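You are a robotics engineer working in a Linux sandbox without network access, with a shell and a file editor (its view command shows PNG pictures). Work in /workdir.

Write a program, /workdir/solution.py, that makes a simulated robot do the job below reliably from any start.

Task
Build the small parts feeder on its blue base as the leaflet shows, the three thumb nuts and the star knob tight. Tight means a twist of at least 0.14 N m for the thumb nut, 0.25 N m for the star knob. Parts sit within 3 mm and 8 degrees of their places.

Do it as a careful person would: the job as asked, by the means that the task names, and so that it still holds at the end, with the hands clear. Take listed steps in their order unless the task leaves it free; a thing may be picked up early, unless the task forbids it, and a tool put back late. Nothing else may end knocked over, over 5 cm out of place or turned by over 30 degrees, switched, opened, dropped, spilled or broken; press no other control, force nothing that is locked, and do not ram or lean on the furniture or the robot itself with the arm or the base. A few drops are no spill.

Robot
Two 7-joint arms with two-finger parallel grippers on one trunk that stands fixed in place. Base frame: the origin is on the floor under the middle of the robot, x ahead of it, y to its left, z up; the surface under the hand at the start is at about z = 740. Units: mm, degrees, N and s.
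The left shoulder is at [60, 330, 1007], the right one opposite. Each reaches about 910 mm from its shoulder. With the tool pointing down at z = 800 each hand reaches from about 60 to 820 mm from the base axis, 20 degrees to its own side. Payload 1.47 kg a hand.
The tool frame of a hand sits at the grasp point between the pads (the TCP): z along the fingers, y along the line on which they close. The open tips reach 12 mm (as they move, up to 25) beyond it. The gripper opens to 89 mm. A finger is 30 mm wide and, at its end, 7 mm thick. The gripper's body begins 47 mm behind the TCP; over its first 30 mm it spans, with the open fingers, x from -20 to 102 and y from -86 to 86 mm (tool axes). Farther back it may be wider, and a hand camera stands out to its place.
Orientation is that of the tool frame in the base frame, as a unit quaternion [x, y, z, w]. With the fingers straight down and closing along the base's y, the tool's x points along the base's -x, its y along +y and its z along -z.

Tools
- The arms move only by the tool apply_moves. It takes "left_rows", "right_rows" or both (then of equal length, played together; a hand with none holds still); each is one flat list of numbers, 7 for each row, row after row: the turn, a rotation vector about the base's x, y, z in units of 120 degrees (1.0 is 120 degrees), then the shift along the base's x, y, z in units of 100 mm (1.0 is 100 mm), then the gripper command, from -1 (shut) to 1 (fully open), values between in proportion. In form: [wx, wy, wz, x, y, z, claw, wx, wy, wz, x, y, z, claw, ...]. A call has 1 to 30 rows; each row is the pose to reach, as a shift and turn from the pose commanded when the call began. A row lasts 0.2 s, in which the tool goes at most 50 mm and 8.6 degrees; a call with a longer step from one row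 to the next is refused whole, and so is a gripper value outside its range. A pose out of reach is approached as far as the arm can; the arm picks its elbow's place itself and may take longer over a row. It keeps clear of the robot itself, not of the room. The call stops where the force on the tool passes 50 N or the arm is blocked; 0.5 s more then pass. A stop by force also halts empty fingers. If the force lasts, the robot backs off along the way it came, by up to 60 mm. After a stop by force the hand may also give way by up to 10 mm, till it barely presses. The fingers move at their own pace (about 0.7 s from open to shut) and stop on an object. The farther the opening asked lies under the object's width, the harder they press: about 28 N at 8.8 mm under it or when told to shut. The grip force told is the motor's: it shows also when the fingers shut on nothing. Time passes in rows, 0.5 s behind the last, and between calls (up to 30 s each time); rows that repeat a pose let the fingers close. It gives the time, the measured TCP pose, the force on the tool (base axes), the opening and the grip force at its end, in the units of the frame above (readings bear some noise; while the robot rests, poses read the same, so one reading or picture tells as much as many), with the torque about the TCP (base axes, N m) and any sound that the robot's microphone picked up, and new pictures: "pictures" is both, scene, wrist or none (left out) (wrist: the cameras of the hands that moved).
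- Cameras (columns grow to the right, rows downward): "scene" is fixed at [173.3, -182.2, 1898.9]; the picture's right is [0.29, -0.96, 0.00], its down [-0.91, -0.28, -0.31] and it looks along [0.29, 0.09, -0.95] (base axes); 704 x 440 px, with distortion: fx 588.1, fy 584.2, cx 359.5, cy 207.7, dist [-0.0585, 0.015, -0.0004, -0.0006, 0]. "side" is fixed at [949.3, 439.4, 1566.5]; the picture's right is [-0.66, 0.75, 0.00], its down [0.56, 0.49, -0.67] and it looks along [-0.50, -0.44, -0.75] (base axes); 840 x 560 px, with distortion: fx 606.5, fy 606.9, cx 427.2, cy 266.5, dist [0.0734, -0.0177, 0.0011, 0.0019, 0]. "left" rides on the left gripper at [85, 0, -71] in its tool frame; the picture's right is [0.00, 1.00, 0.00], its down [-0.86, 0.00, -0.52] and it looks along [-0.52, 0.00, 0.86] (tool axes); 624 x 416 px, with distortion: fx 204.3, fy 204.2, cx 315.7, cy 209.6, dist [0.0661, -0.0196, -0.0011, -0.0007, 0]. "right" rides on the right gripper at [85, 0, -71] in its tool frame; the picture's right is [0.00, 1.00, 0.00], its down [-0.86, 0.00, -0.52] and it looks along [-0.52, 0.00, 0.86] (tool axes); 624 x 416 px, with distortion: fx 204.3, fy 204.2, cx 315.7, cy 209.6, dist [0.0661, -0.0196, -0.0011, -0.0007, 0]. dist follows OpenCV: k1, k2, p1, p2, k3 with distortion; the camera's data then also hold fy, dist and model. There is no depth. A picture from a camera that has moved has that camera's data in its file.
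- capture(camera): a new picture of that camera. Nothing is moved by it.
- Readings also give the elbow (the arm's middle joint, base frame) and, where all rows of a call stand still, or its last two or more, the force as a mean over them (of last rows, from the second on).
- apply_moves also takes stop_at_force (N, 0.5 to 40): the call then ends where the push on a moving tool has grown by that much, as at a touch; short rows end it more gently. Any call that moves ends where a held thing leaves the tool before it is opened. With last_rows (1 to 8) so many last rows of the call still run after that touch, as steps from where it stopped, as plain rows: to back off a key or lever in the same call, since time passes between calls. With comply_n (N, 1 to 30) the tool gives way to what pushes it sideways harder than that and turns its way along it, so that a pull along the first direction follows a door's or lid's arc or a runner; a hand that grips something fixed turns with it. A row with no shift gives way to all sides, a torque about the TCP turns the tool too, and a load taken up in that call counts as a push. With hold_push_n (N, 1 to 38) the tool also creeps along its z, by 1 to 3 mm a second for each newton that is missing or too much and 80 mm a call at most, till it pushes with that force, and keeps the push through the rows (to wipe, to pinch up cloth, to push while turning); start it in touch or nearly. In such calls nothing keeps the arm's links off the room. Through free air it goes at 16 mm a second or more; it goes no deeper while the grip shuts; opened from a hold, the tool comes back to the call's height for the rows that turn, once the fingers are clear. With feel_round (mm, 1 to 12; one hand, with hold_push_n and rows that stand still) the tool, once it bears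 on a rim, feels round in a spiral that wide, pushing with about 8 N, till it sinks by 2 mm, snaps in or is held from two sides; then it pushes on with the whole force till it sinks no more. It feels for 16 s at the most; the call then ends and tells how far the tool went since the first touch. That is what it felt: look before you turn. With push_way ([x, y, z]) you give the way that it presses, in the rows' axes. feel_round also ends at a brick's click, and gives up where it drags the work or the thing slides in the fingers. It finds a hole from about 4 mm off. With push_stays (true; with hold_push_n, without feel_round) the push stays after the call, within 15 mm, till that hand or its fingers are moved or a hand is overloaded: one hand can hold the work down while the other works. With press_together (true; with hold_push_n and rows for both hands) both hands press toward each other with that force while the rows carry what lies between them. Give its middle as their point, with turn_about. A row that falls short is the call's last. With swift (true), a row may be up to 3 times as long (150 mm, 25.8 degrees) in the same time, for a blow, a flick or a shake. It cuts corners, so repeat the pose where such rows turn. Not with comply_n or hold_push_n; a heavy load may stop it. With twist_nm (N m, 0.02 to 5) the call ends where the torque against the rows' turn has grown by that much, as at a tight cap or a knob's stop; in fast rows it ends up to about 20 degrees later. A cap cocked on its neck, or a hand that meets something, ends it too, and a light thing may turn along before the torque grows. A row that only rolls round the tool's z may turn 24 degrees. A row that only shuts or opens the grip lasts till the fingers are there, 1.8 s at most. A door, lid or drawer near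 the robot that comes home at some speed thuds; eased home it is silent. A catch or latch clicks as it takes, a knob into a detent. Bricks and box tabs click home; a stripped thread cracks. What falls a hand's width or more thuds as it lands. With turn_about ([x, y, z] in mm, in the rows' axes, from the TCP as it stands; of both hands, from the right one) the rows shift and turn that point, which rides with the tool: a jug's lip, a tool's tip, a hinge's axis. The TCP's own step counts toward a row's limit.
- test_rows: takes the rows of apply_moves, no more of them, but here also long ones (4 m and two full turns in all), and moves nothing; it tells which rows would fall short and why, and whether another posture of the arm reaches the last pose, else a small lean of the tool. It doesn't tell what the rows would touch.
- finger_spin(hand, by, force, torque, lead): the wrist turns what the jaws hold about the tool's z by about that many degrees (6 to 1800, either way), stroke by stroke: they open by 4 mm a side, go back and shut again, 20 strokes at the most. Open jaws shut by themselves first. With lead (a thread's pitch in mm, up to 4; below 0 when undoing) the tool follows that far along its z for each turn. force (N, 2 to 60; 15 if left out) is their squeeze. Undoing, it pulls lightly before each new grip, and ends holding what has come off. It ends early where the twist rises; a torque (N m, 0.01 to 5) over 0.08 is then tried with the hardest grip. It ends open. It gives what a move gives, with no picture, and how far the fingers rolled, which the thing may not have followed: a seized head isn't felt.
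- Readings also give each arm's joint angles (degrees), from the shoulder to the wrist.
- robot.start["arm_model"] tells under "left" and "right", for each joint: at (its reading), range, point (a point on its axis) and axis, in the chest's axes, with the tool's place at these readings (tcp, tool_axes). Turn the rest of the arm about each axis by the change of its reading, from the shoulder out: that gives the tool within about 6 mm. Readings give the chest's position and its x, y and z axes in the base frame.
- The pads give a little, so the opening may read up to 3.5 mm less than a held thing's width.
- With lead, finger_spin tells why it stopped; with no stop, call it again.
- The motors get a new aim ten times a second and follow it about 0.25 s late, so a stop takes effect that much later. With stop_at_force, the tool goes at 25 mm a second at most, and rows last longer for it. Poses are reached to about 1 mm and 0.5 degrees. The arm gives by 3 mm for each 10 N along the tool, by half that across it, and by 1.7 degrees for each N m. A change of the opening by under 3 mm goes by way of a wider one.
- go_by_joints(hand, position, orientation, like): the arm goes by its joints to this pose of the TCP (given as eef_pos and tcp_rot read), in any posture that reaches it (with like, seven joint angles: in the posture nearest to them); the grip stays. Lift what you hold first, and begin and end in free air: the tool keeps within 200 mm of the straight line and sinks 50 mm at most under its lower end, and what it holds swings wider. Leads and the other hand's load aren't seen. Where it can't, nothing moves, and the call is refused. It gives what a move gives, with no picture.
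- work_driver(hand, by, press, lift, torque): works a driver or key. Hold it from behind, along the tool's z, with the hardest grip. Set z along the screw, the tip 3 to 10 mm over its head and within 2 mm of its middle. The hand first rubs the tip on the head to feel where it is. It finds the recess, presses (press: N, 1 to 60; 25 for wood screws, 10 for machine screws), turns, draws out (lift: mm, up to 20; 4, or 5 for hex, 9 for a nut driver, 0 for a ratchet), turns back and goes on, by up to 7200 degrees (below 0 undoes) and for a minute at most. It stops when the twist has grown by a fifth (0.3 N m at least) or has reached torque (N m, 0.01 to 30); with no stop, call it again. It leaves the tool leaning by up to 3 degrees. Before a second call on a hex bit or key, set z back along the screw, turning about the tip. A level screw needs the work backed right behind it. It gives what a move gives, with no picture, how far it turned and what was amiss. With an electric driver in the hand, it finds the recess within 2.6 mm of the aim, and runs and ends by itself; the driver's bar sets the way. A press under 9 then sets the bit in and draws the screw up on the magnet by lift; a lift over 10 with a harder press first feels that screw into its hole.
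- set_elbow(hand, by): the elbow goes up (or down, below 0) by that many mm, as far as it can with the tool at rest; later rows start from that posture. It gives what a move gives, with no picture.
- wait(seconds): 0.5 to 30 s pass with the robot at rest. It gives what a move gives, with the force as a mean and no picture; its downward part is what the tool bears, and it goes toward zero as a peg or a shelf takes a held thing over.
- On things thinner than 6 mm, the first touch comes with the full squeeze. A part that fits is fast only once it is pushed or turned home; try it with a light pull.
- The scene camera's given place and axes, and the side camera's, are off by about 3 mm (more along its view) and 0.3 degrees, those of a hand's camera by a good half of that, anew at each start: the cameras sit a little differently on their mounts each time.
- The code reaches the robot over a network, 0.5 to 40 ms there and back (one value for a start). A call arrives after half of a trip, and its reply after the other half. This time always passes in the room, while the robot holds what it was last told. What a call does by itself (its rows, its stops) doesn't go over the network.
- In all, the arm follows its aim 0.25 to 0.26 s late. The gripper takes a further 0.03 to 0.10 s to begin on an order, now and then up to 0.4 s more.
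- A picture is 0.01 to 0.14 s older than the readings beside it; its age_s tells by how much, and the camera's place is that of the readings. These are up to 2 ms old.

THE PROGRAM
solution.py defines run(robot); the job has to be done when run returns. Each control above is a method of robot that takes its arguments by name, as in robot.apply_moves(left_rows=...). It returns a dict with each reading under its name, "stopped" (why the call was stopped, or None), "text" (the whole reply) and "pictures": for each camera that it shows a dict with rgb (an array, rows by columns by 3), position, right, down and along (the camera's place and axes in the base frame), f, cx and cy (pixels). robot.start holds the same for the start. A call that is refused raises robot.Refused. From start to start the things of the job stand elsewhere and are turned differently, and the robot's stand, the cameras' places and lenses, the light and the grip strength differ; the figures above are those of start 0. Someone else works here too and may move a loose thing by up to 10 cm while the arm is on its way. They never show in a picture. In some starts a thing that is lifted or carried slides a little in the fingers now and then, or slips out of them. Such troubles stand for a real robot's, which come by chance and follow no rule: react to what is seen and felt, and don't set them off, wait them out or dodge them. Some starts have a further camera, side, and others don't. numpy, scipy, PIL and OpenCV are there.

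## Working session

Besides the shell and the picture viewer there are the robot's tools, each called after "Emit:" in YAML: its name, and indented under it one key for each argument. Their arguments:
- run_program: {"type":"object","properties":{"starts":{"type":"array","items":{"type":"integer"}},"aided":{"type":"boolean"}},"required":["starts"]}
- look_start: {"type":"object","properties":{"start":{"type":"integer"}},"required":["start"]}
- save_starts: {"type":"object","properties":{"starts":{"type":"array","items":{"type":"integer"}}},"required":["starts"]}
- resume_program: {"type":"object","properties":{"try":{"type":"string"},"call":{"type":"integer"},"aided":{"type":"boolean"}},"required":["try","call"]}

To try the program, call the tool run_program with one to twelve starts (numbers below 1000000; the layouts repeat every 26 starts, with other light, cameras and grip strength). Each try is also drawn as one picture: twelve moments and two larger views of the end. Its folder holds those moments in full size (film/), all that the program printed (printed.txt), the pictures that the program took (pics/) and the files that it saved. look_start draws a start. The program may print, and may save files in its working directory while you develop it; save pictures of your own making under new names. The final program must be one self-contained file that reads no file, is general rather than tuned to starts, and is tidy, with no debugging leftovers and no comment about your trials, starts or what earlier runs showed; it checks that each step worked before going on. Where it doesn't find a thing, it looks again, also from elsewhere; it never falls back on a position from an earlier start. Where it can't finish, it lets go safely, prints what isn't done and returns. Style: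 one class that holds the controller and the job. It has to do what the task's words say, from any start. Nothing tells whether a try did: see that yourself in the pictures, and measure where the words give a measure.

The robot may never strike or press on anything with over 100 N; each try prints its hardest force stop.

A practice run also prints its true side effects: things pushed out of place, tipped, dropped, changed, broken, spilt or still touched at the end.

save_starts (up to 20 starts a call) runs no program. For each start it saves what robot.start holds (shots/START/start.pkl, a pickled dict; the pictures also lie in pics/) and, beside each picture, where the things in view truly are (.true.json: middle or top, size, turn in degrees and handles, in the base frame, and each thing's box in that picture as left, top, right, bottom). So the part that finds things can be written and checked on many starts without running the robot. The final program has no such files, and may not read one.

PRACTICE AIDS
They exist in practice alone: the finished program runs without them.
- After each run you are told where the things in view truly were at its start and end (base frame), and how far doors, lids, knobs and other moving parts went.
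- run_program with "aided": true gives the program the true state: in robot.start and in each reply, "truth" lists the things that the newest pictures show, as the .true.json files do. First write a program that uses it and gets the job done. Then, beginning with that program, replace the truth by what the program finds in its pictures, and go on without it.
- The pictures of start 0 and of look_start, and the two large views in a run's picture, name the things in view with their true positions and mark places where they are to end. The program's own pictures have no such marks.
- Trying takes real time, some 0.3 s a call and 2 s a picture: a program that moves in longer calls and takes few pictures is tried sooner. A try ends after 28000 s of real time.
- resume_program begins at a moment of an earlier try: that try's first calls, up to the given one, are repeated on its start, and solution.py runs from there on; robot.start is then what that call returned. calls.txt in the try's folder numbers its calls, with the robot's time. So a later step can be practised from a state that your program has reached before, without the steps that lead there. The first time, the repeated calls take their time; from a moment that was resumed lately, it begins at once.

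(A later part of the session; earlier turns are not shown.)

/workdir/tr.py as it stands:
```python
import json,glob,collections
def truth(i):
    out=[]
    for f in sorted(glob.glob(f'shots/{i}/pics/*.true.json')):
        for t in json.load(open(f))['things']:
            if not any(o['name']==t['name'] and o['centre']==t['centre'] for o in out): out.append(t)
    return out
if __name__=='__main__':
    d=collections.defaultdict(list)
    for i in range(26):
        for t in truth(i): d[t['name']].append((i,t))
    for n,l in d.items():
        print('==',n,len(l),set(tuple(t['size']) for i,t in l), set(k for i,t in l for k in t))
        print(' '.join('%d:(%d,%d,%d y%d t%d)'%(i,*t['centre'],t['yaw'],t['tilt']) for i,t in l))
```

View /workdir/start0/pics/000_side.png

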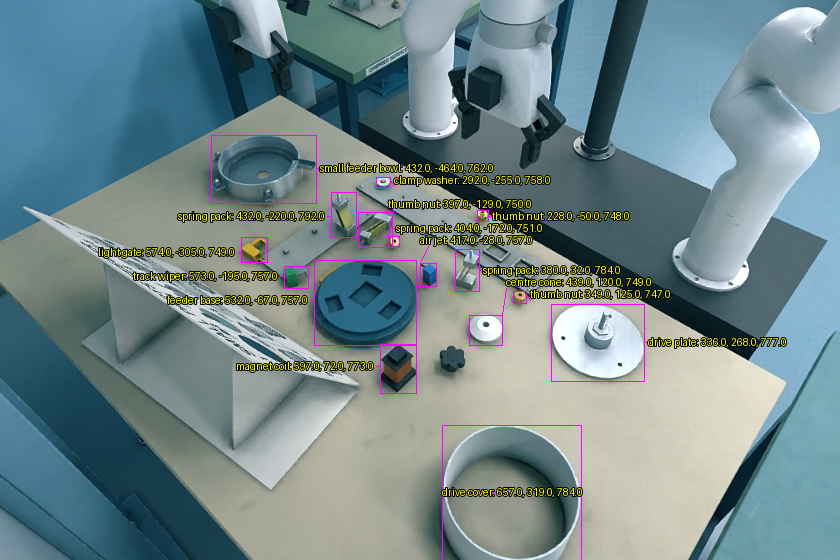

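View /workdir/start0/pics/000_scene.png

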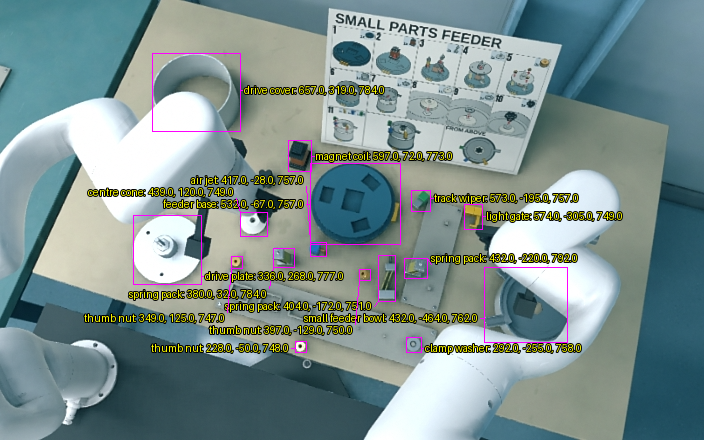

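```bash
cd /workdir && ls v runs/* && cat solution.py | tail -60 && cat fit0.py && python3 -c "
from tr import *
for t in truth(0): print(t)
"
```

```text
runs/003_start0:
calls.txt
film
film.png
log.pkl
pics
printed.txt
solution.py

runs/004_start0:
calls.txt
film
film.png
log.pkl
pics
printed.txt
solution.py

runs/005_start0:
calls.txt
film
film.png
log.pkl
pics
printed.txt
solution.py

v:
a.png
b.png
l1.png
l2.png
l3.png
leaf.png
m0.png
m12.png
m18.png
m24.png
m6.png
p0.png
p1.png
p10.png
p11.png
p12.png
p13.png
p14.png
p15.png
p16.png
p2.png
p3.png
p4.png
p5.png
p6.png
p7.png
p8.png
p9.png
    return (q[:,2]/50)**2+(q[:,4]/120)**2+(np.maximum(25-m,0)**2).sum(1)/200+(np.maximum(25-np.abs(q[:,5]),0)/12)**2+(np.maximum(55-q[:,3],0)/15)**2
def ik(h,p,R):
    q=iks(h,np.array(p,float),R)
    return q[qcost(q).argmin()] if len(q) else None
def fk(h,q):
    sg=1 if h=='right' else -1
    R3=turn(2,sg*q[0])@turn(1,q[1])@turn(2,sg*q[2]);R4=R3@turn(1,q[3]);R6=R4@turn(2,sg*q[4])@turn(1,q[5])
    return np.array([60,-330*sg,1007])+R3@U+R4@F+R6@H,R6@turn(2,sg*q[6]+180)
def jgo(d,h,p,R):
    q=ik(h,p,R);t0=d.st['t'];w0=time.time()
    if q is None: print('no ik',p);return False
    try: r=d.upd(d.r.go_by_joints(hand=h,position=[float(x) for x in p],orientation=Rot.from_matrix(R).as_quat().tolist(),like=q.tolist()))
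    except d.r.Refused as e: print('REFUSED',e);return False
    d.cmd[h]=(np.array(p,float),R)
    print('jgo',h,q.round(),np.round(d.st[h+'_joint angles']),'dt',round(d.st['t']-t0,1),round(time.time()-w0,1),err(d,h),r['stopped'],extra(r))
    return True
def extra(r): return [l for l in r['text'].split('\n') if not l.startswith(('left_','right_','chest','t:','left joints','right joints'))]
def err(d,h):
    p,R=d.pose(h);return (p-d.cmd[h][0]).round(1).tolist(),Rot.from_matrix(R@d.cmd[h][1].T).as_rotvec(degrees=True).round(2).tolist()
def run(robot):
    d=Dev(robot);np.set_printoptions(suppress=True,linewidth=200)
    def settle(h,n=3):
        for i in range(n):
            d.upd(robot.wait(seconds=.5));print('  wait',d.st['t'],err(d,h),d.st[h+'_wrist_force'])
    jgo(d,'left',[300,450,1000],rz(90)@DOWN);settle('left')
    jgo(d,'right',[400,-350,1000],rz(90)@DOWN);settle('right')
    jgo(d,'right',[500,-200,950],rz(270)@DOWN);settle('right')
    jgo(d,'right',[300,-560,900],rz(180)@DOWN);settle('right')
    h='right'
    for dp in ([0,0,-40],[10,0,0],[0,2,0],[0,0,-1],[0,0,0],[0,0,0],[-10,-2,-60]):
        d.go(h,d.cmd[h][0]+dp);print('go',dp,d.st['t'],err(d,h));settle(h,2)
    for w in (89,60,40,25,15,0):
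        d.go(h,[300,-560,775],w=w);print('open',w,d.st['right_opening'],d.st['t'],err(d,h))
        r=d.go(h,[300,-560,745],step=2,stop_at_force=4);print('touch',w,d.st['right_opening'],d.st['t'],d.pose(h)[0],d.st['right_wrist_force'],r['stopped'],extra(r))
        settle(h,1)
        d.go(h,d.cmd[h][0]+[0,0,10],hold=1);print(' up',err(d,h))
        d.snap(h,f'fing{w}')
    d.go(h,[300,-560,950],w=30)
    d.go('left',w=30)
    RR=np.array([[0,0,1.],[1,0,0],[0,1,0]]).T   # z=+y, x=+z
    RL=np.array([[1,0,0.],[0,0,1],[0,-1,0]]).T
    print(np.linalg.det(RR),np.linalg.det(RL))
    jgo(d,'right',[400,-150,1000],rz(90)@ry(-45)@ry(0)@rz(180)@DOWN)
    jgo(d,'right',[400,-80,1000],RR)
    jgo(d,'left',[400,200,1000],DOWN)
    jgo(d,'left',[400,80,1000],RL)
    d.snap('right','face');d.snap('left','face');d.snap('side','face')
    for y in (20,0,-15,-25,-30,-35):
        r=d.go('left',[400,y,1000],step=8,stop_at_force=8);print(y,err(d,'left'),r['stopped'],extra(r),d.st['left_wrist_force'])
    d.snap('right','face2');d.snap('left','face2');d.snap('side','face2')
    d.go('left',[400,100,1000])
    d.go('right',[400,-20,1000])
    for k,(p,R) in enumerate([([430,0,1090],rz(-90)@DOWN),([430,-100,1100],rz(-90)@DOWN)]):
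        if k==0: jgo(d,'left',[400,150,1100],rz(-90)@DOWN)
        print(extra(robot.test_rows(left_rows=[0,0,0,*((np.array(p)-d.cmd['left'][0])/100).tolist(),0])))
    d.go('left',[400,70,1120]);d.snap('left','top30')
    d.go('right',w=89,hold=4);d.snap('left','top89')
    d.go('right',R=ry(90)@RR,hold=2);d.snap('left','side89')
    d.go('right',w=20,hold=4);d.snap('left','side20');d.snap('side','side20')
    d.save()
# model measuring tool (development only)
import numpy as np, cv2
from scipy.spatial.transform import Rotation as Rot
from geo import *
def T_(p=(0,0,0),z=0,y=0,x=0):
    T=np.eye(4);T[:3,:3]=Rot.from_euler('ZYX',[z,y,x],degrees=True).as_matrix();T[:3,3]=p;return T
def box(x0,x1,y0,y1,z0,z1,T=None): return ('box',(x0,x1,y0,y1,z0,z1),np.eye(4) if T is None else T)
def ring(ri,ro,z0,z1,T=None,rt=None): return ('ring',(ri,ro,z0,z1,ro if rt is None else rt),np.eye(4) if T is None else T)
def line(pts,T=None): return ('line',np.array(pts,float),np.eye(4) if T is None else T)
def rect(a,b,z,T=None): return line([(-a,-b,z),(a,-b,z),(a,b,z),(-a,b,z),(-a,-b,z)],T)
def hexa(af,z,T=None): return line([(af/3**.5*np.cos(k*np.pi/3),af/3**.5*np.sin(k*np.pi/3),z) for k in range(7)],T)
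def ap(T,P): return P@T[:3,:3].T+T[:3,3]
def edges(M,eye):
    P=[];D=[];I=[]
    def seg(a,b,T,n=8):
        a=np.array(a,float);b=np.array(b,float);f=(np.linspace(.15,.85,n))[:,None]
        P.append(ap(T,a+(b-a)*f));D.append(np.tile(T[:3,:3]@(b-a)/(np.linalg.norm(b-a)+1e-9),(n,1)))
    def circ(r,z,T,n=48):
        a=np.arange(n)*2*np.pi/n
        P.append(ap(T,np.c_[r*np.cos(a),r*np.sin(a),np.full(n,z)]));D.append(np.c_[-np.sin(a),np.cos(a),0*a]@T[:3,:3].T)
    for k,v,T in M:
        if k=='box':
            x,y,z=v[:2],v[2:4],v[4:]
            for i in (0,1):
                for j in (0,1):
                    seg((x[0],y[i],z[j]),(x[1],y[i],z[j]),T);seg((x[i],y[0],z[j]),(x[i],y[1],z[j]),T);seg((x[i],y[j],z[0]),(x[i],y[j],z[1]),T)
        elif k=='line':
            for a,b in zip(v[:-1],v[1:]): seg(a,b,T)
        else:
            ri,ro,z0,z1,rt=v
            circ(ro,z0,T);circ(rt,z1,T)
            if ri>0: circ(ri,z0,T);circ(ri,z1,T)
            e=ap(np.linalg.inv(T),eye);d=np.hypot(e[0],e[1]);a0=np.arctan2(e[1],e[0])
            c=(ro+(rt-ro)*(e[2]-z0)/(z1-z0))/d
            da=np.arccos(np.clip(c,-1,1))
            for a in (a0+da,a0-da):
                k=1 if abs(c)<1 else 0
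                seg((k*ro*np.cos(a),k*ro*np.sin(a),z0+(1-k)*.5),(k*rt*np.cos(a),k*rt*np.sin(a),z1-(1-k)*.5),T)
    return np.vstack(P),np.vstack(D)
def hidden(M,P,eye,e=0.25):
    H=np.zeros(len(P),bool)
    for k,v,T in M:
        if k=='line': continue
        Ti=np.linalg.inv(T);p=ap(Ti,P);d=ap(Ti,eye)-p;d[np.abs(d)<1e-9]=1e-9
        if k=='box':
            lo=np.array(v[0::2])+e;hi=np.array(v[1::2])-e
            a=(lo-p)/d;b=(hi-p)/d
            H|=np.maximum(np.minimum(a,b).max(1),0)<np.minimum(np.maximum(a,b).min(1),1)
        else:
            ri,ro,z0,z1,rt=v
            a=(z0+e-p[:,2])/d[:,2];b=(z1-e-p[:,2])/d[:,2]
            t0=np.maximum(np.minimum(a,b),0);t1=np.minimum(np.maximum(a,b),1)
            A=(d[:,:2]**2).sum(1);tc=np.clip(-(p[:,:2]*d[:,:2]).sum(1)/A,t0,t1)
            r=lambda t:np.linalg.norm(p[:,:2]+d[:,:2]*t[:,None],axis=1)
            H|=(t0<t1)&(r(tc)<min(ro,rt)-e)&(np.maximum(r(t0),r(t1))>ri+(e if ri else 0))
    return H
FING=[box(-16,16,s*48-6,s*48+6,-30,13) for s in(1,-1)]+[box(-20,20,-86,-30,-60,-25),box(-20,20,30,86,-60,-25)]
def prep(e):
    c=e['pic'];im=c['rgb'].astype(np.float32)/20
    im=cv2.GaussianBlur(im,(0,0),0.6)
    e['gx']=cv2.Sobel(im,-1,1,0,scale=1/8);e['gy']=cv2.Sobel(im,-1,0,1,scale=1/8)
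    T=np.eye(4);T[:3,:3]=Rc(c).T;T[:3,3]=c['position'];e['Tc']=T
    h=e['cam'];Tt=np.eye(4);Tt[:3,:3]=Rot.from_quat(e['st'][h+'_tcp_rot']).as_matrix();Tt[:3,3]=e['st'][h+'_eef_pos'];e['Tt']=Tt
    return e
def dT(v):
    T=np.eye(4);T[:3,:3]=Rot.from_rotvec(v[3:],degrees=True).as_matrix();T[:3,3]=v[:3];return T
def camT(e,cal): return e['Tc']@dT(cal[e['cam']])
def pr(e,Tc,P):
    c=e['pic'];q=ap(np.linalg.inv(Tc),P);x=q[:,0]/q[:,2];y=q[:,1]/q[:,2];k1,k2,p1,p2,k3=c['dist'];r2=x*x+y*y
    g=1+k1*r2+k2*r2*r2
    return np.c_[(x*g+2*p1*x*y+p2*(r2+2*x*x))*c['f']+c['cx'],(y*g+p1*(r2+2*y*y)+2*p2*x*y)*c['fy']+c['cy']]
def uvs(e,cal,M,To):
    Tc=camT(e,cal);eye=ap(np.linalg.inv(To),Tc[:3,3]);P,D=edges(M,eye)
    return pr(e,Tc,ap(To,P)),P,D,eye,Tc
def match(e,cal,M,To,R):
    uv,P,D,eye,Tc=uvs(e,cal,M,To)
    t=pr(e,Tc,ap(To,P+D*.5))-uv;t/=np.linalg.norm(t,axis=1)[:,None]+1e-9;n=np.c_[-t[:,1],t[:,0]]
    ok=~hidden(M,P,eye)&(uv>4).all(1)&(uv[:,0]<620)&(uv[:,1]<412)
    Ti=np.linalg.inv(e['Tt']);ok&=~hidden(FING,ap(Ti@To,P),ap(Ti,Tc[:3,3]))
    s=np.arange(-R*2-1,R*2+1.01,.125 if R<2 else .25)
    m=(uv[:,None]+n[:,None]*s[None,:,None]).astype(np.float32)
    gx=cv2.remap(e['gx'],m[...,0],m[...,1],cv2.INTER_CUBIC);gy=cv2.remap(e['gy'],m[...,0],m[...,1],cv2.INTER_CUBIC)
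    gn=np.linalg.norm(gx*n[:,None,:1]+gy*n[:,None,1:],axis=2);gt=np.linalg.norm(gx*t[:,None,:1]+gy*t[:,None,1:],axis=2)
    pk=np.zeros_like(gn,bool);pk[:,1:-1]=(gn[:,1:-1]>=gn[:,:-2])&(gn[:,1:-1]>gn[:,2:])
    g=np.maximum(gn-2*gt,0);w=pk*g/(g+.5)*np.exp(-.5*(s/R)**2)
    k=w.argmax(1);i=np.arange(len(k));w=w[i,k]*ok
    return uv+n*s[k][:,None],n,w,ok
def overlay(e,cal,M,To,ctr,half,n=390):
    c=dict(e['pic']);Tc=camT(e,cal);c.update(position=Tc[:3,3],right=Tc[:3,0],down=Tc[:3,1],along=Tc[:3,2])
    v=virt(c,ctr,half,n);eye=ap(np.linalg.inv(To),Tc[:3,3]);P,D=edges(M,eye);P=P[~hidden(M,P,eye)]
    im=np.ascontiguousarray(v['rgb'])
    for u in proj(v,ap(To,P)): cv2.circle(im,tuple(np.round(u*8).astype(int)),7,(255,0,0),-1,cv2.LINE_AA,3)
    return im
def solve(objs,cal,sched,free_cal=True,free_par=True):
    """objs: dict(fn,par(dict),pose(vec xyz,yaw),T0,views,free)"""
    for R in sched:
        names=[];off={}
        n=12
        for i,o in enumerate(objs):
            off[i]=n;n+=6
        poff={}
        for o in objs:
            for k in o['par']:
                if (id(o['par']),k) not in poff: poff[id(o['par']),k]=n;n+=1
        H=np.zeros((n,n));g=np.zeros(n);allr=[]
        for i,o in enumerate(objs):
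            M=o['fn'](**o['par']);Ms={k:o['fn'](**{**o['par'],k:o['par'][k]+.02}) for k in o['par']} if free_par else {}
            for e in o['views']:
                tg,nn,w,ok=match(e,cal,M,o['T'],R);sel=w>.05
                f=lambda c,M,T:((uvs(e,c,M,T)[0]-tg)*nn).sum(1)[sel]
                r=f(cal,M,o['T']);w=w[sel]/(1+(r/(R*.5))**2);allr.append(r)
                J=np.zeros((len(r),n))
                for j in range(6):
                    d=np.zeros(6);d[j]=.02
                    if free_cal: J[:,j+(6 if e['cam']=='right' else 0)]=(f({e['cam']:cal[e['cam']]+d},M,o['T'])-r)/.02
                    if j in o['free']: J[:,off[i]+j]=(f(cal,M,mv(o['T'],d))-r)/.02
                for k in Ms: J[:,poff[id(o['par']),k]]=(f(cal,Ms[k],o['T'])-r)/.02
                J=np.clip(J,-30,30)
                H+=J.T@(J*w[:,None]);g+=J.T@(r*w)
        x=-np.linalg.solve(H+np.eye(n)*2,g)
        cal['left']=cal['left']+x[:6];cal['right']=cal['right']+x[6:12]
        for i,o in enumerate(objs): o['T']=mv(o['T'],x[off[i]:off[i]+6])
        done=set()
        for o in objs:
            for k in o['par']:
                if (id(o['par']),k) not in done: o['par'][k]+=x[poff[id(o['par']),k]];done.add((id(o['par']),k))
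    return np.median(np.abs(np.concatenate(allr)))
def mv(T,d):
    T=T.copy();T[:3,:3]=Rot.from_rotvec(d[3:],degrees=True).as_matrix()@T[:3,:3];T[:3,3]+=d[:3];return T
def ortho(e,cal,To,z,half,n=520,c=(0,0),gridmm=10):
    g=np.linspace(-half,half,n);P=np.stack([g[None,:]+0*g[:,None]+c[0],-g[:,None]+0*g[None,:]+c[1],np.full((n,n),z)],2).reshape(-1,3)
    uv=pr(e,camT(e,cal),ap(To,P)).reshape(n,n,2).astype(np.float32)
    im=cv2.remap(e['pic']['rgb'],uv[...,0],uv[...,1],cv2.INTER_CUBIC)
    for a in np.arange(-400,401,gridmm):
        for b in np.arange(-400,401,gridmm):
            u=(a-c[0]+half)/2/half*(n-1);v=(half-(b-c[1]))/2/half*(n-1)
            cv2.circle(im,(int(round(u)),int(round(v))),2 if (a%50==0 and b%50==0) else 1,(255,0,0),-1)
    return im
{'name': 'feeder base', 'centre': [532.0, -67.0, 757.0], 'size': [172.0, 179.0, 34.0], 'yaw': 3.0, 'tilt': 0, 'foot_top_z': [740.0, 774.0], 'box': [208, 171, 294, 243]}
{'name': 'magnet coil', 'centre': [597.0, 72.0, 773.0], 'size': [44.0, 36.0, 66.0], 'yaw': -1.0, 'tilt': 0, 'foot_top_z': [740.0, 806.0], 'box': [309, 222, 324, 252]}
{'name': 'spring pack', 'centre': [380.0, 32.0, 784.0], 'size': [33.0, 22.0, 89.0], 'yaw': 106.0, 'tilt': 0, 'foot_top_z': [740.0, 829.0], 'box': [283, 128, 304, 153]}
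{'name': 'spring pack', 'centre': [432.0, -220.0, 792.0], 'size': [33.0, 22.0, 89.0], 'yaw': -89.0, 'tilt': 0, 'foot_top_z': [748.0, 837.0], 'box': [122, 157, 176, 183]}
{'name': 'spring pack', 'centre': [404.0, -172.0, 751.0], 'size': [33.0, 22.0, 89.0], 'yaw': -75.0, 'tilt': 90, 'foot_top_z': [740.0, 762.0], 'box': [158, 121, 197, 173]}
{'name': 'drive plate', 'centre': [336.0, 268.0, 777.0], 'size': [144.0, 144.0, 75.0], 'yaw': 107.0, 'tilt': 0, 'foot_top_z': [740.0, 815.0], 'box': [387, 52, 481, 151]}
{'name': 'drive cover', 'centre': [657.0, 319.0, 784.0], 'size': [164.0, 164.0, 88.0], 'yaw': -97.0, 'tilt': 0, 'foot_top_z': [740.0, 828.0], 'box': [380, 222, 473, 294]}
{'name': 'small feeder bowl', 'centre': [432.0, -464.0, 762.0], 'size': [217.0, 172.0, 44.0], 'yaw': 115.0, 'tilt': 0, 'foot_top_z': [740.0, 784.0], 'box': [-21, 113, 87, 214]}
{'name': 'centre cone', 'centre': [439.0, 120.0, 749.0], 'size': [54.0, 54.0, 18.0], 'yaw': 75.0, 'tilt': 0, 'foot_top_z': [740.0, 758.0], 'box': [327, 153, 355, 181]}
{'name': 'clamp washer', 'centre': [292.0, -255.0, 758.0], 'size': [28.0, 28.0, 3.0], 'yaw': -90.0, 'tilt': 0, 'foot_top_z': [756.0, 759.0], 'box': [89, 62, 111, 86]}
{'name': 'track wiper', 'centre': [573.0, -195.0, 757.0], 'size': [36.0, 18.0, 34.0], 'yaw': -26.0, 'tilt': 0, 'foot_top_z': [740.0, 774.0], 'box': [189, 217, 206, 237]}
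{'name': 'air jet', 'centre': [417.0, -28.0, 757.0], 'size': [35.0, 18.0, 34.0], 'yaw': 86.0, 'tilt': 0, 'foot_top_z': [740.0, 774.0], 'box': [253, 151, 274, 167]}
{'name': 'light gate', 'centre': [574.0, -305.0, 749.0], 'size': [43.0, 18.0, 34.0], 'yaw': 3.0, 'tilt': 90, 'foot_top_z': [740.0, 758.0], 'box': [136, 215, 164, 234]}
{'name': 'thumb nut', 'centre': [228.0, -50.0, 748.0], 'size': [19.0, 19.0, 15.0], 'yaw': 12.0, 'tilt': 180, 'foot_top_z': [740.0, 755.0], 'box': [221, 11, 238, 32]}
{'name': 'thumb nut', 'centre': [349.0, 125.0, 747.0], 'size': [19.0, 19.0, 15.0], 'yaw': 64.0, 'tilt': 0, 'foot_top_z': [740.0, 755.0], 'box': [341, 111, 352, 125]}
{'name': 'thumb nut', 'centre': [397.0, -129.0, 750.0], 'size': [19.0, 19.0, 15.0], 'yaw': 92.0, 'tilt': 43, 'foot_top_z': [737.0, 762.0], 'box': [201, 140, 214, 152]}
```

View /workdir/v/l1.png

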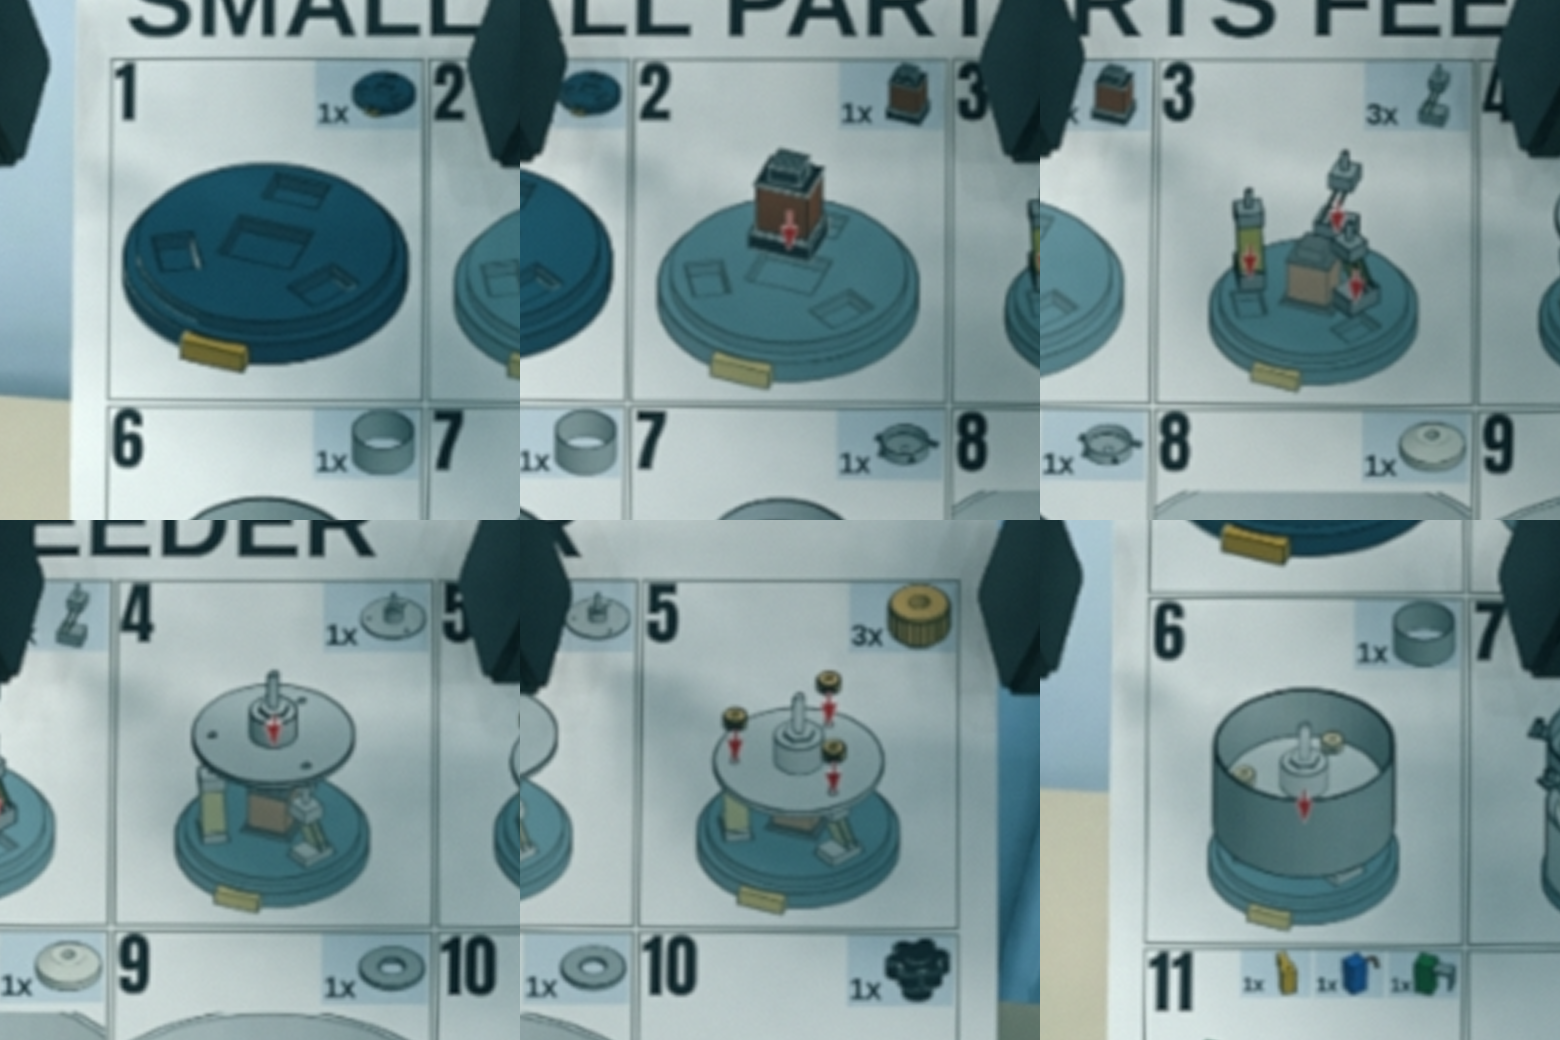

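View /workdir/v/leaf.png

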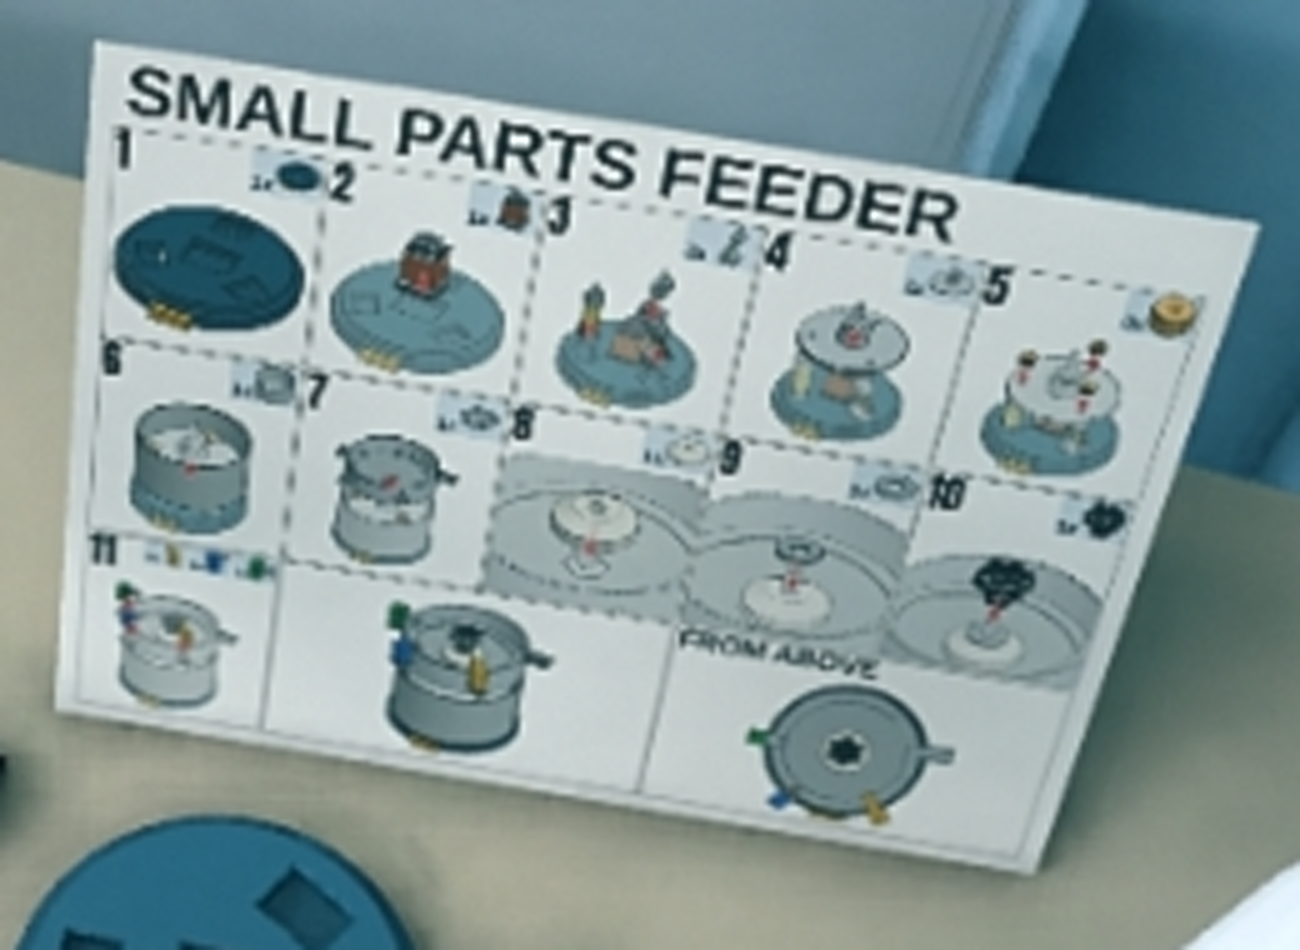

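View /workdir/v/p2.png

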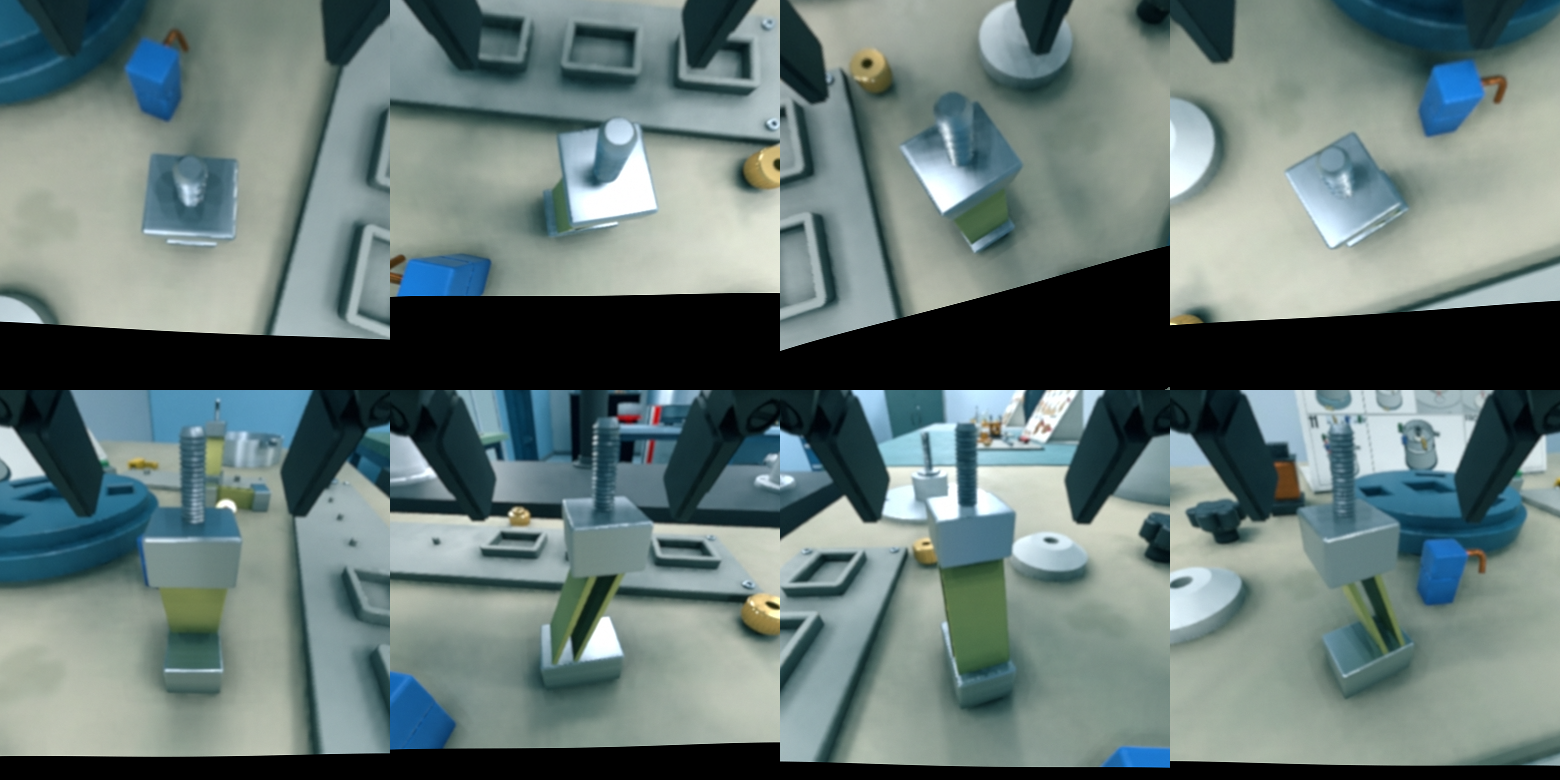

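View /workdir/v/p7.png

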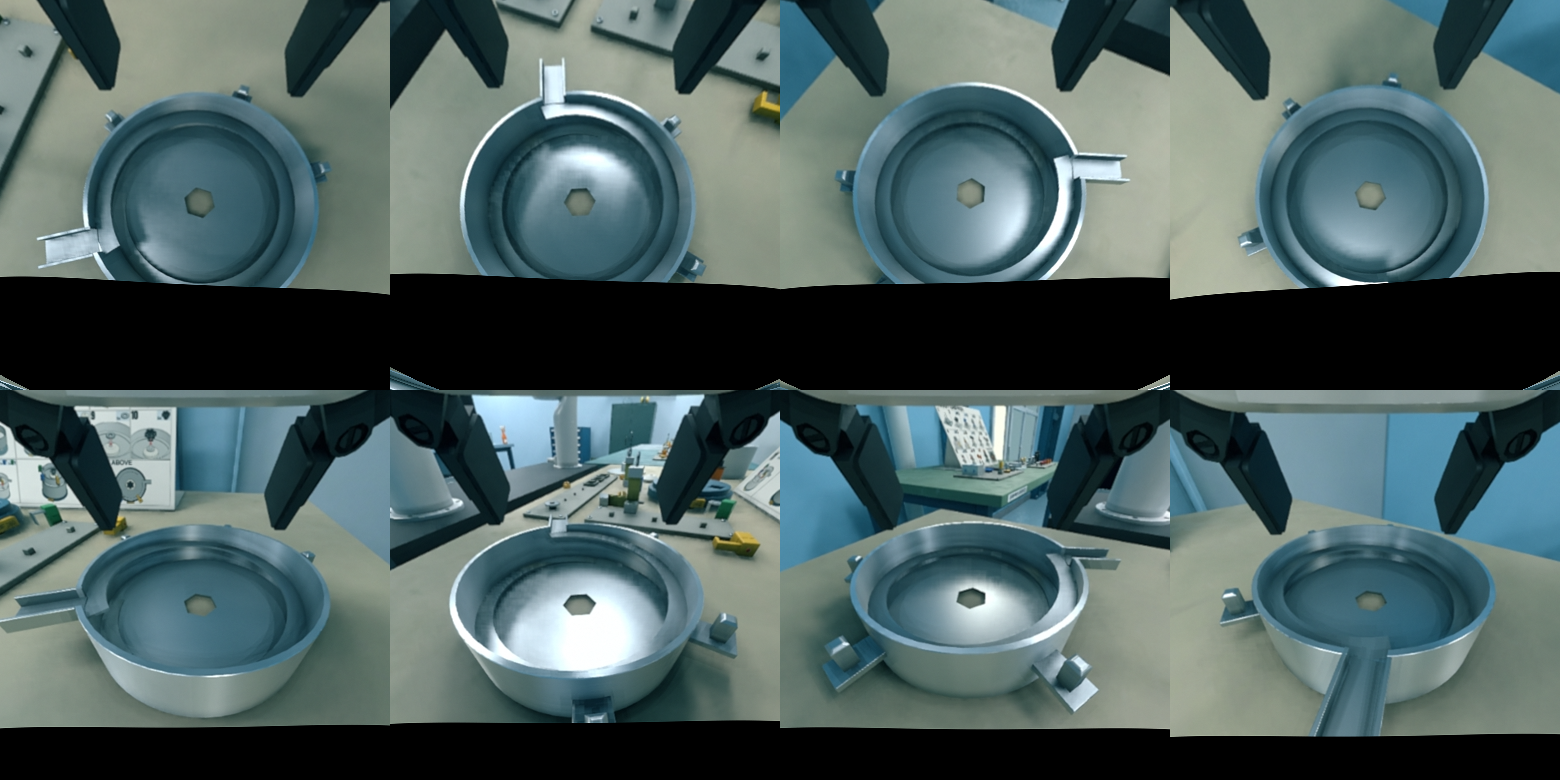

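```bash
cd /workdir && head -20 runs/005_start0/calls.txt | cut -c1-300; ls runs/005_start0/pics | head; cat runs/005_start0/printed.txt | cut -c1-260 | head -70; python3 - <<'E'
from tr import *
for i in range(26):
    for t in truth(i):
        if t['tilt']>2: print(i,t['name'],t['centre'],t['yaw'],t['tilt'],t['foot_top_z'])
E
```

```text
1 2.1 s go_by_joints
2 3.1 s wait
3 4.1 s wait
4 5.1 s wait
5 7.2 s go_by_joints
6 8.3 s wait
7 9.3 s wait
8 10.3 s wait
9 14.1 s go_by_joints
10 15.1 s wait
11 16.1 s wait
12 17.1 s wait
13 18.5 s go_by_joints
14 19.5 s wait
15 20.5 s wait
16 21.6 s wait
17 22.3 s apply_moves
18 23.3 s wait
19 24.3 s wait
20 25.0 s apply_moves
000_left.json
000_left.png
000_right.json
000_right.png
000_scene.json
000_scene.png
000_side.json
000_side.png
050_right.json
050_right.png
jgo left [ -26.  -42.   -1.  147.   -1.   75. -116.] [ -25.  -42.   -2.  147.   -1.   75. -116.] dt 2.1 1.2 ([-0.1, 0.3, -0.8], [-0.24, -0.08, 0.16]) None []
  wait 3.1 ([0.0, 0.2, 0.2], [0.08, -0.08, 0.08]) [-0.4, -0.6, -0.8]
  wait 4.1 ([0.0, 0.2, 0.2], [0.0, 0.0, 0.0]) [-0.2, 0.1, -0.3]
  wait 5.1 ([0.0, 0.2, 0.2], [0.0, 0.0, 0.08]) [-0.4, 1.2, 0.3]
jgo right [ -5. -26.   1. 137.   1.  70.  86.] [ -6. -26.   2. 137.   1.  70.  85.] dt 2.1 2.4 ([0.0, 0.7, -0.4], [0.24, 0.08, 0.16]) None []
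  wait 8.3 ([0.0, 0.5, -0.2], [0.24, 0.08, 0.0]) [-0.1, -0.8, 1.1]
  wait 9.3 ([0.0, 0.5, -0.2], [0.24, 0.08, 0.0]) [-0.7, -0.8, 0.4]
  wait 10.3 ([0.0, 0.5, -0.2], [0.24, 0.08, 0.0]) [0.0, -0.5, -0.6]
jgo right [-11.  -1.  27. 121.   1.  60. -74.] [ -4.  -1.  21. 121.   0.  60. -74.] dt 3.8 3.3 ([-0.1, 0.6, -0.4], [-0.16, 0.0, 0.32]) None []
  wait 15.1 ([-0.1, 0.4, -0.4], [-0.08, -0.08, 0.16]) [0.0, -0.1, 0.3]
  wait 16.1 ([-0.1, 0.4, -0.4], [-0.08, -0.08, 0.16]) [0.0, 0.2, 0.3]
  wait 17.1 ([-0.1, 0.4, -0.4], [-0.08, -0.08, 0.16]) [-0.2, 0.3, -1.1]
jgo right [-44. -22.   1. 150.   0.  52. -44.] [-42. -22.  -2. 150.  -0.  52. -43.] dt 1.4 1.0 ([-0.8, 0.1, -0.2], [0.23, -0.23, -0.34]) None []
  wait 19.5 ([0.3, 0.4, -0.3], [0.0, 0.0, 0.0]) [1.2, 0.8, 0.0]
  wait 20.5 ([0.3, 0.4, -0.3], [0.0, 0.0, 0.0]) [-0.2, -0.3, -0.6]
  wait 21.6 ([0.3, 0.4, -0.3], [0.0, 0.0, 0.0]) [0.4, 0.6, -1.2]
go [0, 0, -40] 22.3 ([-0.9, 1.3, 0.0], [0.11, 0.11, -0.11])
  wait 23.3 ([-1.0, 1.4, -0.1], [0.0, 0.0, -0.11]) [0.9, 0.0, -0.5]
  wait 24.3 ([-1.0, 1.4, -0.1], [0.0, 0.0, -0.11]) [-0.4, 0.4, -0.6]
go [10, 0, 0] 25.0 ([-0.8, 0.7, -0.1], [0.0, 0.11, 0.0])
  wait 26.0 ([-1.0, 0.7, 0.0], [0.0, 0.0, -0.11]) [0.0, 0.2, 0.0]
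  wait 27.0 ([-1.0, 0.7, 0.0], [0.0, 0.0, -0.11]) [-0.4, 0.7, -0.3]
go [0, 2, 0] 27.8 ([-0.4, 0.1, 1.2], [0.0, 0.0, 0.0])
  wait 28.8 ([-0.4, -0.1, 1.2], [0.0, 0.0, 0.0]) [0.8, -0.2, -0.8]
  wait 29.8 ([-0.4, 0.0, 1.2], [0.0, 0.0, 0.0]) [-0.2, -0.3, 0.5]
go [0, 0, -1] 30.5 ([-0.4, 0.6, 0.6], [0.0, 0.0, 0.0])
  wait 31.5 ([-0.4, 0.6, 0.8], [0.0, 0.0, 0.0]) [0.0, -0.9, -0.6]
  wait 32.5 ([-0.4, 0.6, 0.7], [0.0, 0.0, 0.0]) [-0.2, -0.7, -0.4]
go [0, 0, 0] 33.3 ([-0.4, 0.6, 0.7], [0.0, 0.0, 0.0])
  wait 34.3 ([-0.4, 0.6, 0.7], [0.0, 0.0, 0.0]) [0.1, 0.0, 0.8]
  wait 35.3 ([-0.4, 0.6, 0.7], [0.0, 0.0, 0.0]) [0.3, -0.4, 1.0]
go [0, 0, 0] 36.0 ([-0.4, 0.6, 0.7], [0.0, 0.0, 0.0])
  wait 37.0 ([-0.4, 0.6, 0.7], [0.0, 0.0, 0.0]) [-1.1, 0.1, -0.5]
  wait 38.0 ([-0.4, 0.6, 0.7], [0.0, 0.0, 0.0]) [-0.4, 0.5, -0.2]
go right stopped None err [-2.6 -1.2 -0.9]
go [-10, -2, -60] 38.9 ([-2.6, -1.2, -0.9], [0.11, 0.11, -0.11])
  wait 40.0 ([-2.6, -1.0, -1.0], [0.0, 0.0, 0.0]) [-0.5, -0.1, 0.7]
  wait 41.0 ([-2.6, -1.0, -1.0], [0.0, 0.0, 0.0]) [0.5, -0.2, 0.2]
open 89 88.8 41.7 ([-0.8, 0.0, 0.2], [0.0, 0.0, 0.0])
go right stopped stopped in row 13 (right hand): the force on the tool changed by as much as was asked; the commanded pose now lies on the row's line, as far along as the tool got err [0.2 0.3 7.3]
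touch 89 88.8 44.9 [ 300.2 -559.7  752.3] [-0.1, -0.7, 1.4] stopped in row 13 (right hand): the force on the tool changed by as much as was asked; the commanded pose now lies on the row's line, as far along as the tool got ["stopped in row 13 (right hand): the
  wait 45.9 ([0.1, 0.0, 0.0], [0.0, 0.0, 0.0]) [-0.7, -0.5, -0.8]
 up ([-1.2, -0.2, -0.3], [0.0, 0.0, 0.0])
open 60 60.1 48.1 ([0.3, 0.5, -0.1], [0.0, 0.0, 0.0])
go right stopped stopped in row 8 (right hand): the force on the tool changed by as much as was asked; the commanded pose now lies on the row's line, as far along as the tool got err [-0.8 -0.1 16.2]
touch 60 60.1 50.3 [ 299.2 -560.1  761.2] [-0.8, 0.1, -0.4] stopped in row 8 (right hand): the force on the tool changed by as much as was asked; the commanded pose now lies on the row's line, as far along as the tool got ["stopped in row 8 (right hand): the f
  wait 51.3 ([0.3, 1.1, -0.3], [0.0, 0.0, 0.11]) [0.6, -0.3, 0.3]
 up ([0.1, 1.3, -0.9], [0.0, 0.0, 0.11])
open 40 39.8 53.0 ([0.3, 0.6, -0.4], [0.0, 0.0, 0.11])
go right stopped stopped in row 8 (right hand): the force on the tool changed by as much as was asked; the commanded pose now lies on the row's line, as far along as the tool got err [ 0.7  0.2 19.2]
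touch 40 39.8 55.0 [ 300.7 -559.8  764.2] [0.4, 0.5, -0.2] stopped in row 8 (right hand): the force on the tool changed by as much as was asked; the commanded pose now lies on the row's line, as far along as the tool got ["stopped in row 8 (right hand): the fo
  wait 56.0 ([0.0, 0.1, 0.0], [0.0, 0.0, 0.0]) [0.4, 0.4, 0.1]
 up ([-0.3, 0.5, 0.9], [-0.11, 0.0, 0.0])
open 25 24.4 57.7 ([-0.6, 0.1, 0.1], [0.0, 0.0, 0.0])
go right stopped stopped in row 7 (right hand): the force on the tool changed by as much as was asked; the commanded pose now lies on the row's line, as far along as the tool got err [-0.3 -0.1 20.2]
touch 25 24.4 59.6 [ 299.7 -560.1  765.2] [-0.6, 0.0, -0.2] stopped in row 7 (right hand): the force on the tool changed by as much as was asked; the commanded pose now lies on the row's line, as far along as the tool got ["stopped in row 7 (right hand): the f
  wait 60.6 ([-0.1, 0.0, 0.0], [-0.11, 0.0, 0.0]) [-0.1, -0.2, -0.7]
 up ([0.1, -0.2, -0.5], [-0.11, 0.0, 0.0])
open 15 15.0 62.5 ([0.9, 0.0, -0.2], [-0.11, 0.0, 0.0])
go right stopped stopped in row 6 (right hand): the force on the tool changed by as much as was asked; the commanded pose now lies on the row's line, as far along as the tool got err [ 0.1 -0.4 20.3]
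touch 15 15.0 64.3 [ 300.1 -560.4  765.3] [-0.7, 0.0, 0.3] stopped in row 6 (right hand): the force on the tool changed by as much as was asked; the commanded pose now lies on the row's line, as far along as the tool got ["stopped in row 6 (right hand): the fo
  wait 65.3 ([0.0, 0.0, 0.0], [-0.11, 0.0, 0.0]) [-0.3, 0.4, -0.4]
 up ([0.9, 0.4, 0.1], [-0.11, 0.0, 0.0])
open 0 0.0 67.2 ([1.0, -0.1, 0.4], [-0.11, 0.0, 0.0])
go right stopped stopped in row 7 (right hand): the force on the tool changed by as much as was asked; the commanded pose now lies on the row's line, as far along as the tool got err [ 0.3  0.2 19.7]
touch 0 0.0 69.1 [ 300.3 -559.8  764.7] [-0.3, -0.4, 0.3] stopped in row 7 (right hand): the force on the tool changed by as much as was asked; the commanded pose now lies on the row's line, as far along as the tool got ["stopped in row 7 (right hand): the for
  wait 70.1 ([0.0, 0.0, 0.0], [0.0, 0.0, 0.0]) [0.9, -0.1, -0.4]
 up ([-0.3, 0.3, -1.1], [0.0, 0.0, 0.0])
go right stopped None err [-2.6  1.   1.5]
1.0 1.0
0 spring pack [404.0, -172.0, 751.0] -75.0 90 [740.0, 762.0]
0 light gate [574.0, -305.0, 749.0] 3.0 90 [740.0, 758.0]
0 thumb nut [228.0, -50.0, 748.0] 12.0 180 [740.0, 755.0]
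0 thumb nut [397.0, -129.0, 750.0] 92.0 43 [737.0, 762.0]
2 thumb nut [227.0, -189.0, 748.0] -120.0 180 [740.0, 755.0]
3 thumb nut [343.0, -15.0, 750.0] -112.0 46 [735.0, 765.0]
5 spring pack [340.0, -406.0, 756.0] -73.0 89 [739.0, 774.0]
6 track wiper [337.0, -382.0, 749.0] 23.0 90 [740.0, 758.0]
8 track wiper [513.0, -178.0, 755.0] -99.0 29 [731.0, 778.0]
9 thumb nut [355.0, -76.0, 748.0] -134.0 180 [740.0, 755.0]
10 air jet [341.0, -230.0, 755.0] 61.0 76 [740.0, 770.0]
10 thumb nut [230.0, -308.0, 748.0] -11.0 180 [740.0, 755.0]
11 air jet [255.0, -326.0, 749.0] -13.0 90 [740.0, 758.0]
14 spring pack [321.0, -145.0, 761.0] 106.0 76 [740.0, 782.0]
14 spring pack [451.0, -124.0, 776.0] -3.0 53 [740.0, 811.0]
14 air jet [218.0, -78.0, 749.0] -86.0 90 [740.0, 758.0]
14 light gate [594.0, -129.0, 753.0] -173.0 31 [727.0, 778.0]
15 spring pack [374.0, -261.0, 759.0] -138.0 79 [740.0, 778.0]
15 air jet [349.0, -308.0, 753.0] -93.0 75 [740.0, 766.0]
16 thumb nut [286.0, -61.0, 750.0] -91.0 90 [736.0, 763.0]
16 thumb nut [274.0, 42.0, 748.0] -179.0 180 [740.0, 755.0]
17 spring pack [217.0, 7.0, 751.0] 19.0 90 [740.0, 762.0]
17 track wiper [356.0, -192.0, 760.0] -96.0 88 [739.0, 781.0]
17 light gate [520.0, -299.0, 753.0] 171.0 31 [727.0, 778.0]
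17 thumb nut [303.0, -303.0, 750.0] -179.0 90 [738.0, 761.0]
18 spring pack [345.0, 190.0, 751.0] 116.0 90 [740.0, 762.0]
18 air jet [463.0, -187.0, 757.0] -91.0 90 [740.0, 775.0]
20 spring pack [345.0, 133.0, 756.0] 89.0 89 [739.0, 774.0]
22 spring pack [494.0, 86.0, 751.0] 103.0 90 [740.0, 762.0]
22 thumb nut [464.0, -13.0, 748.0] -2.0 180 [740.0, 755.0]
23 track wiper [471.0, -207.0, 749.0] 84.0 90 [740.0, 758.0]
23 air jet [533.0, -88.0, 749.0] 135.0 90 [740.0, 758.0]
23 light gate [340.0, -227.0, 753.0] -97.0 31 [727.0, 778.0]
23 thumb nut [622.0, -78.0, 748.0] 118.0 180 [740.0, 755.0]
24 spring pack [380.0, -184.0, 751.0] 107.0 90 [740.0, 762.0]
24 thumb nut [323.0, -305.0, 750.0] 1.0 90 [738.0, 761.0]
25 light gate [373.0, -327.0, 753.0] 110.0 31 [727.0, 778.0]
```

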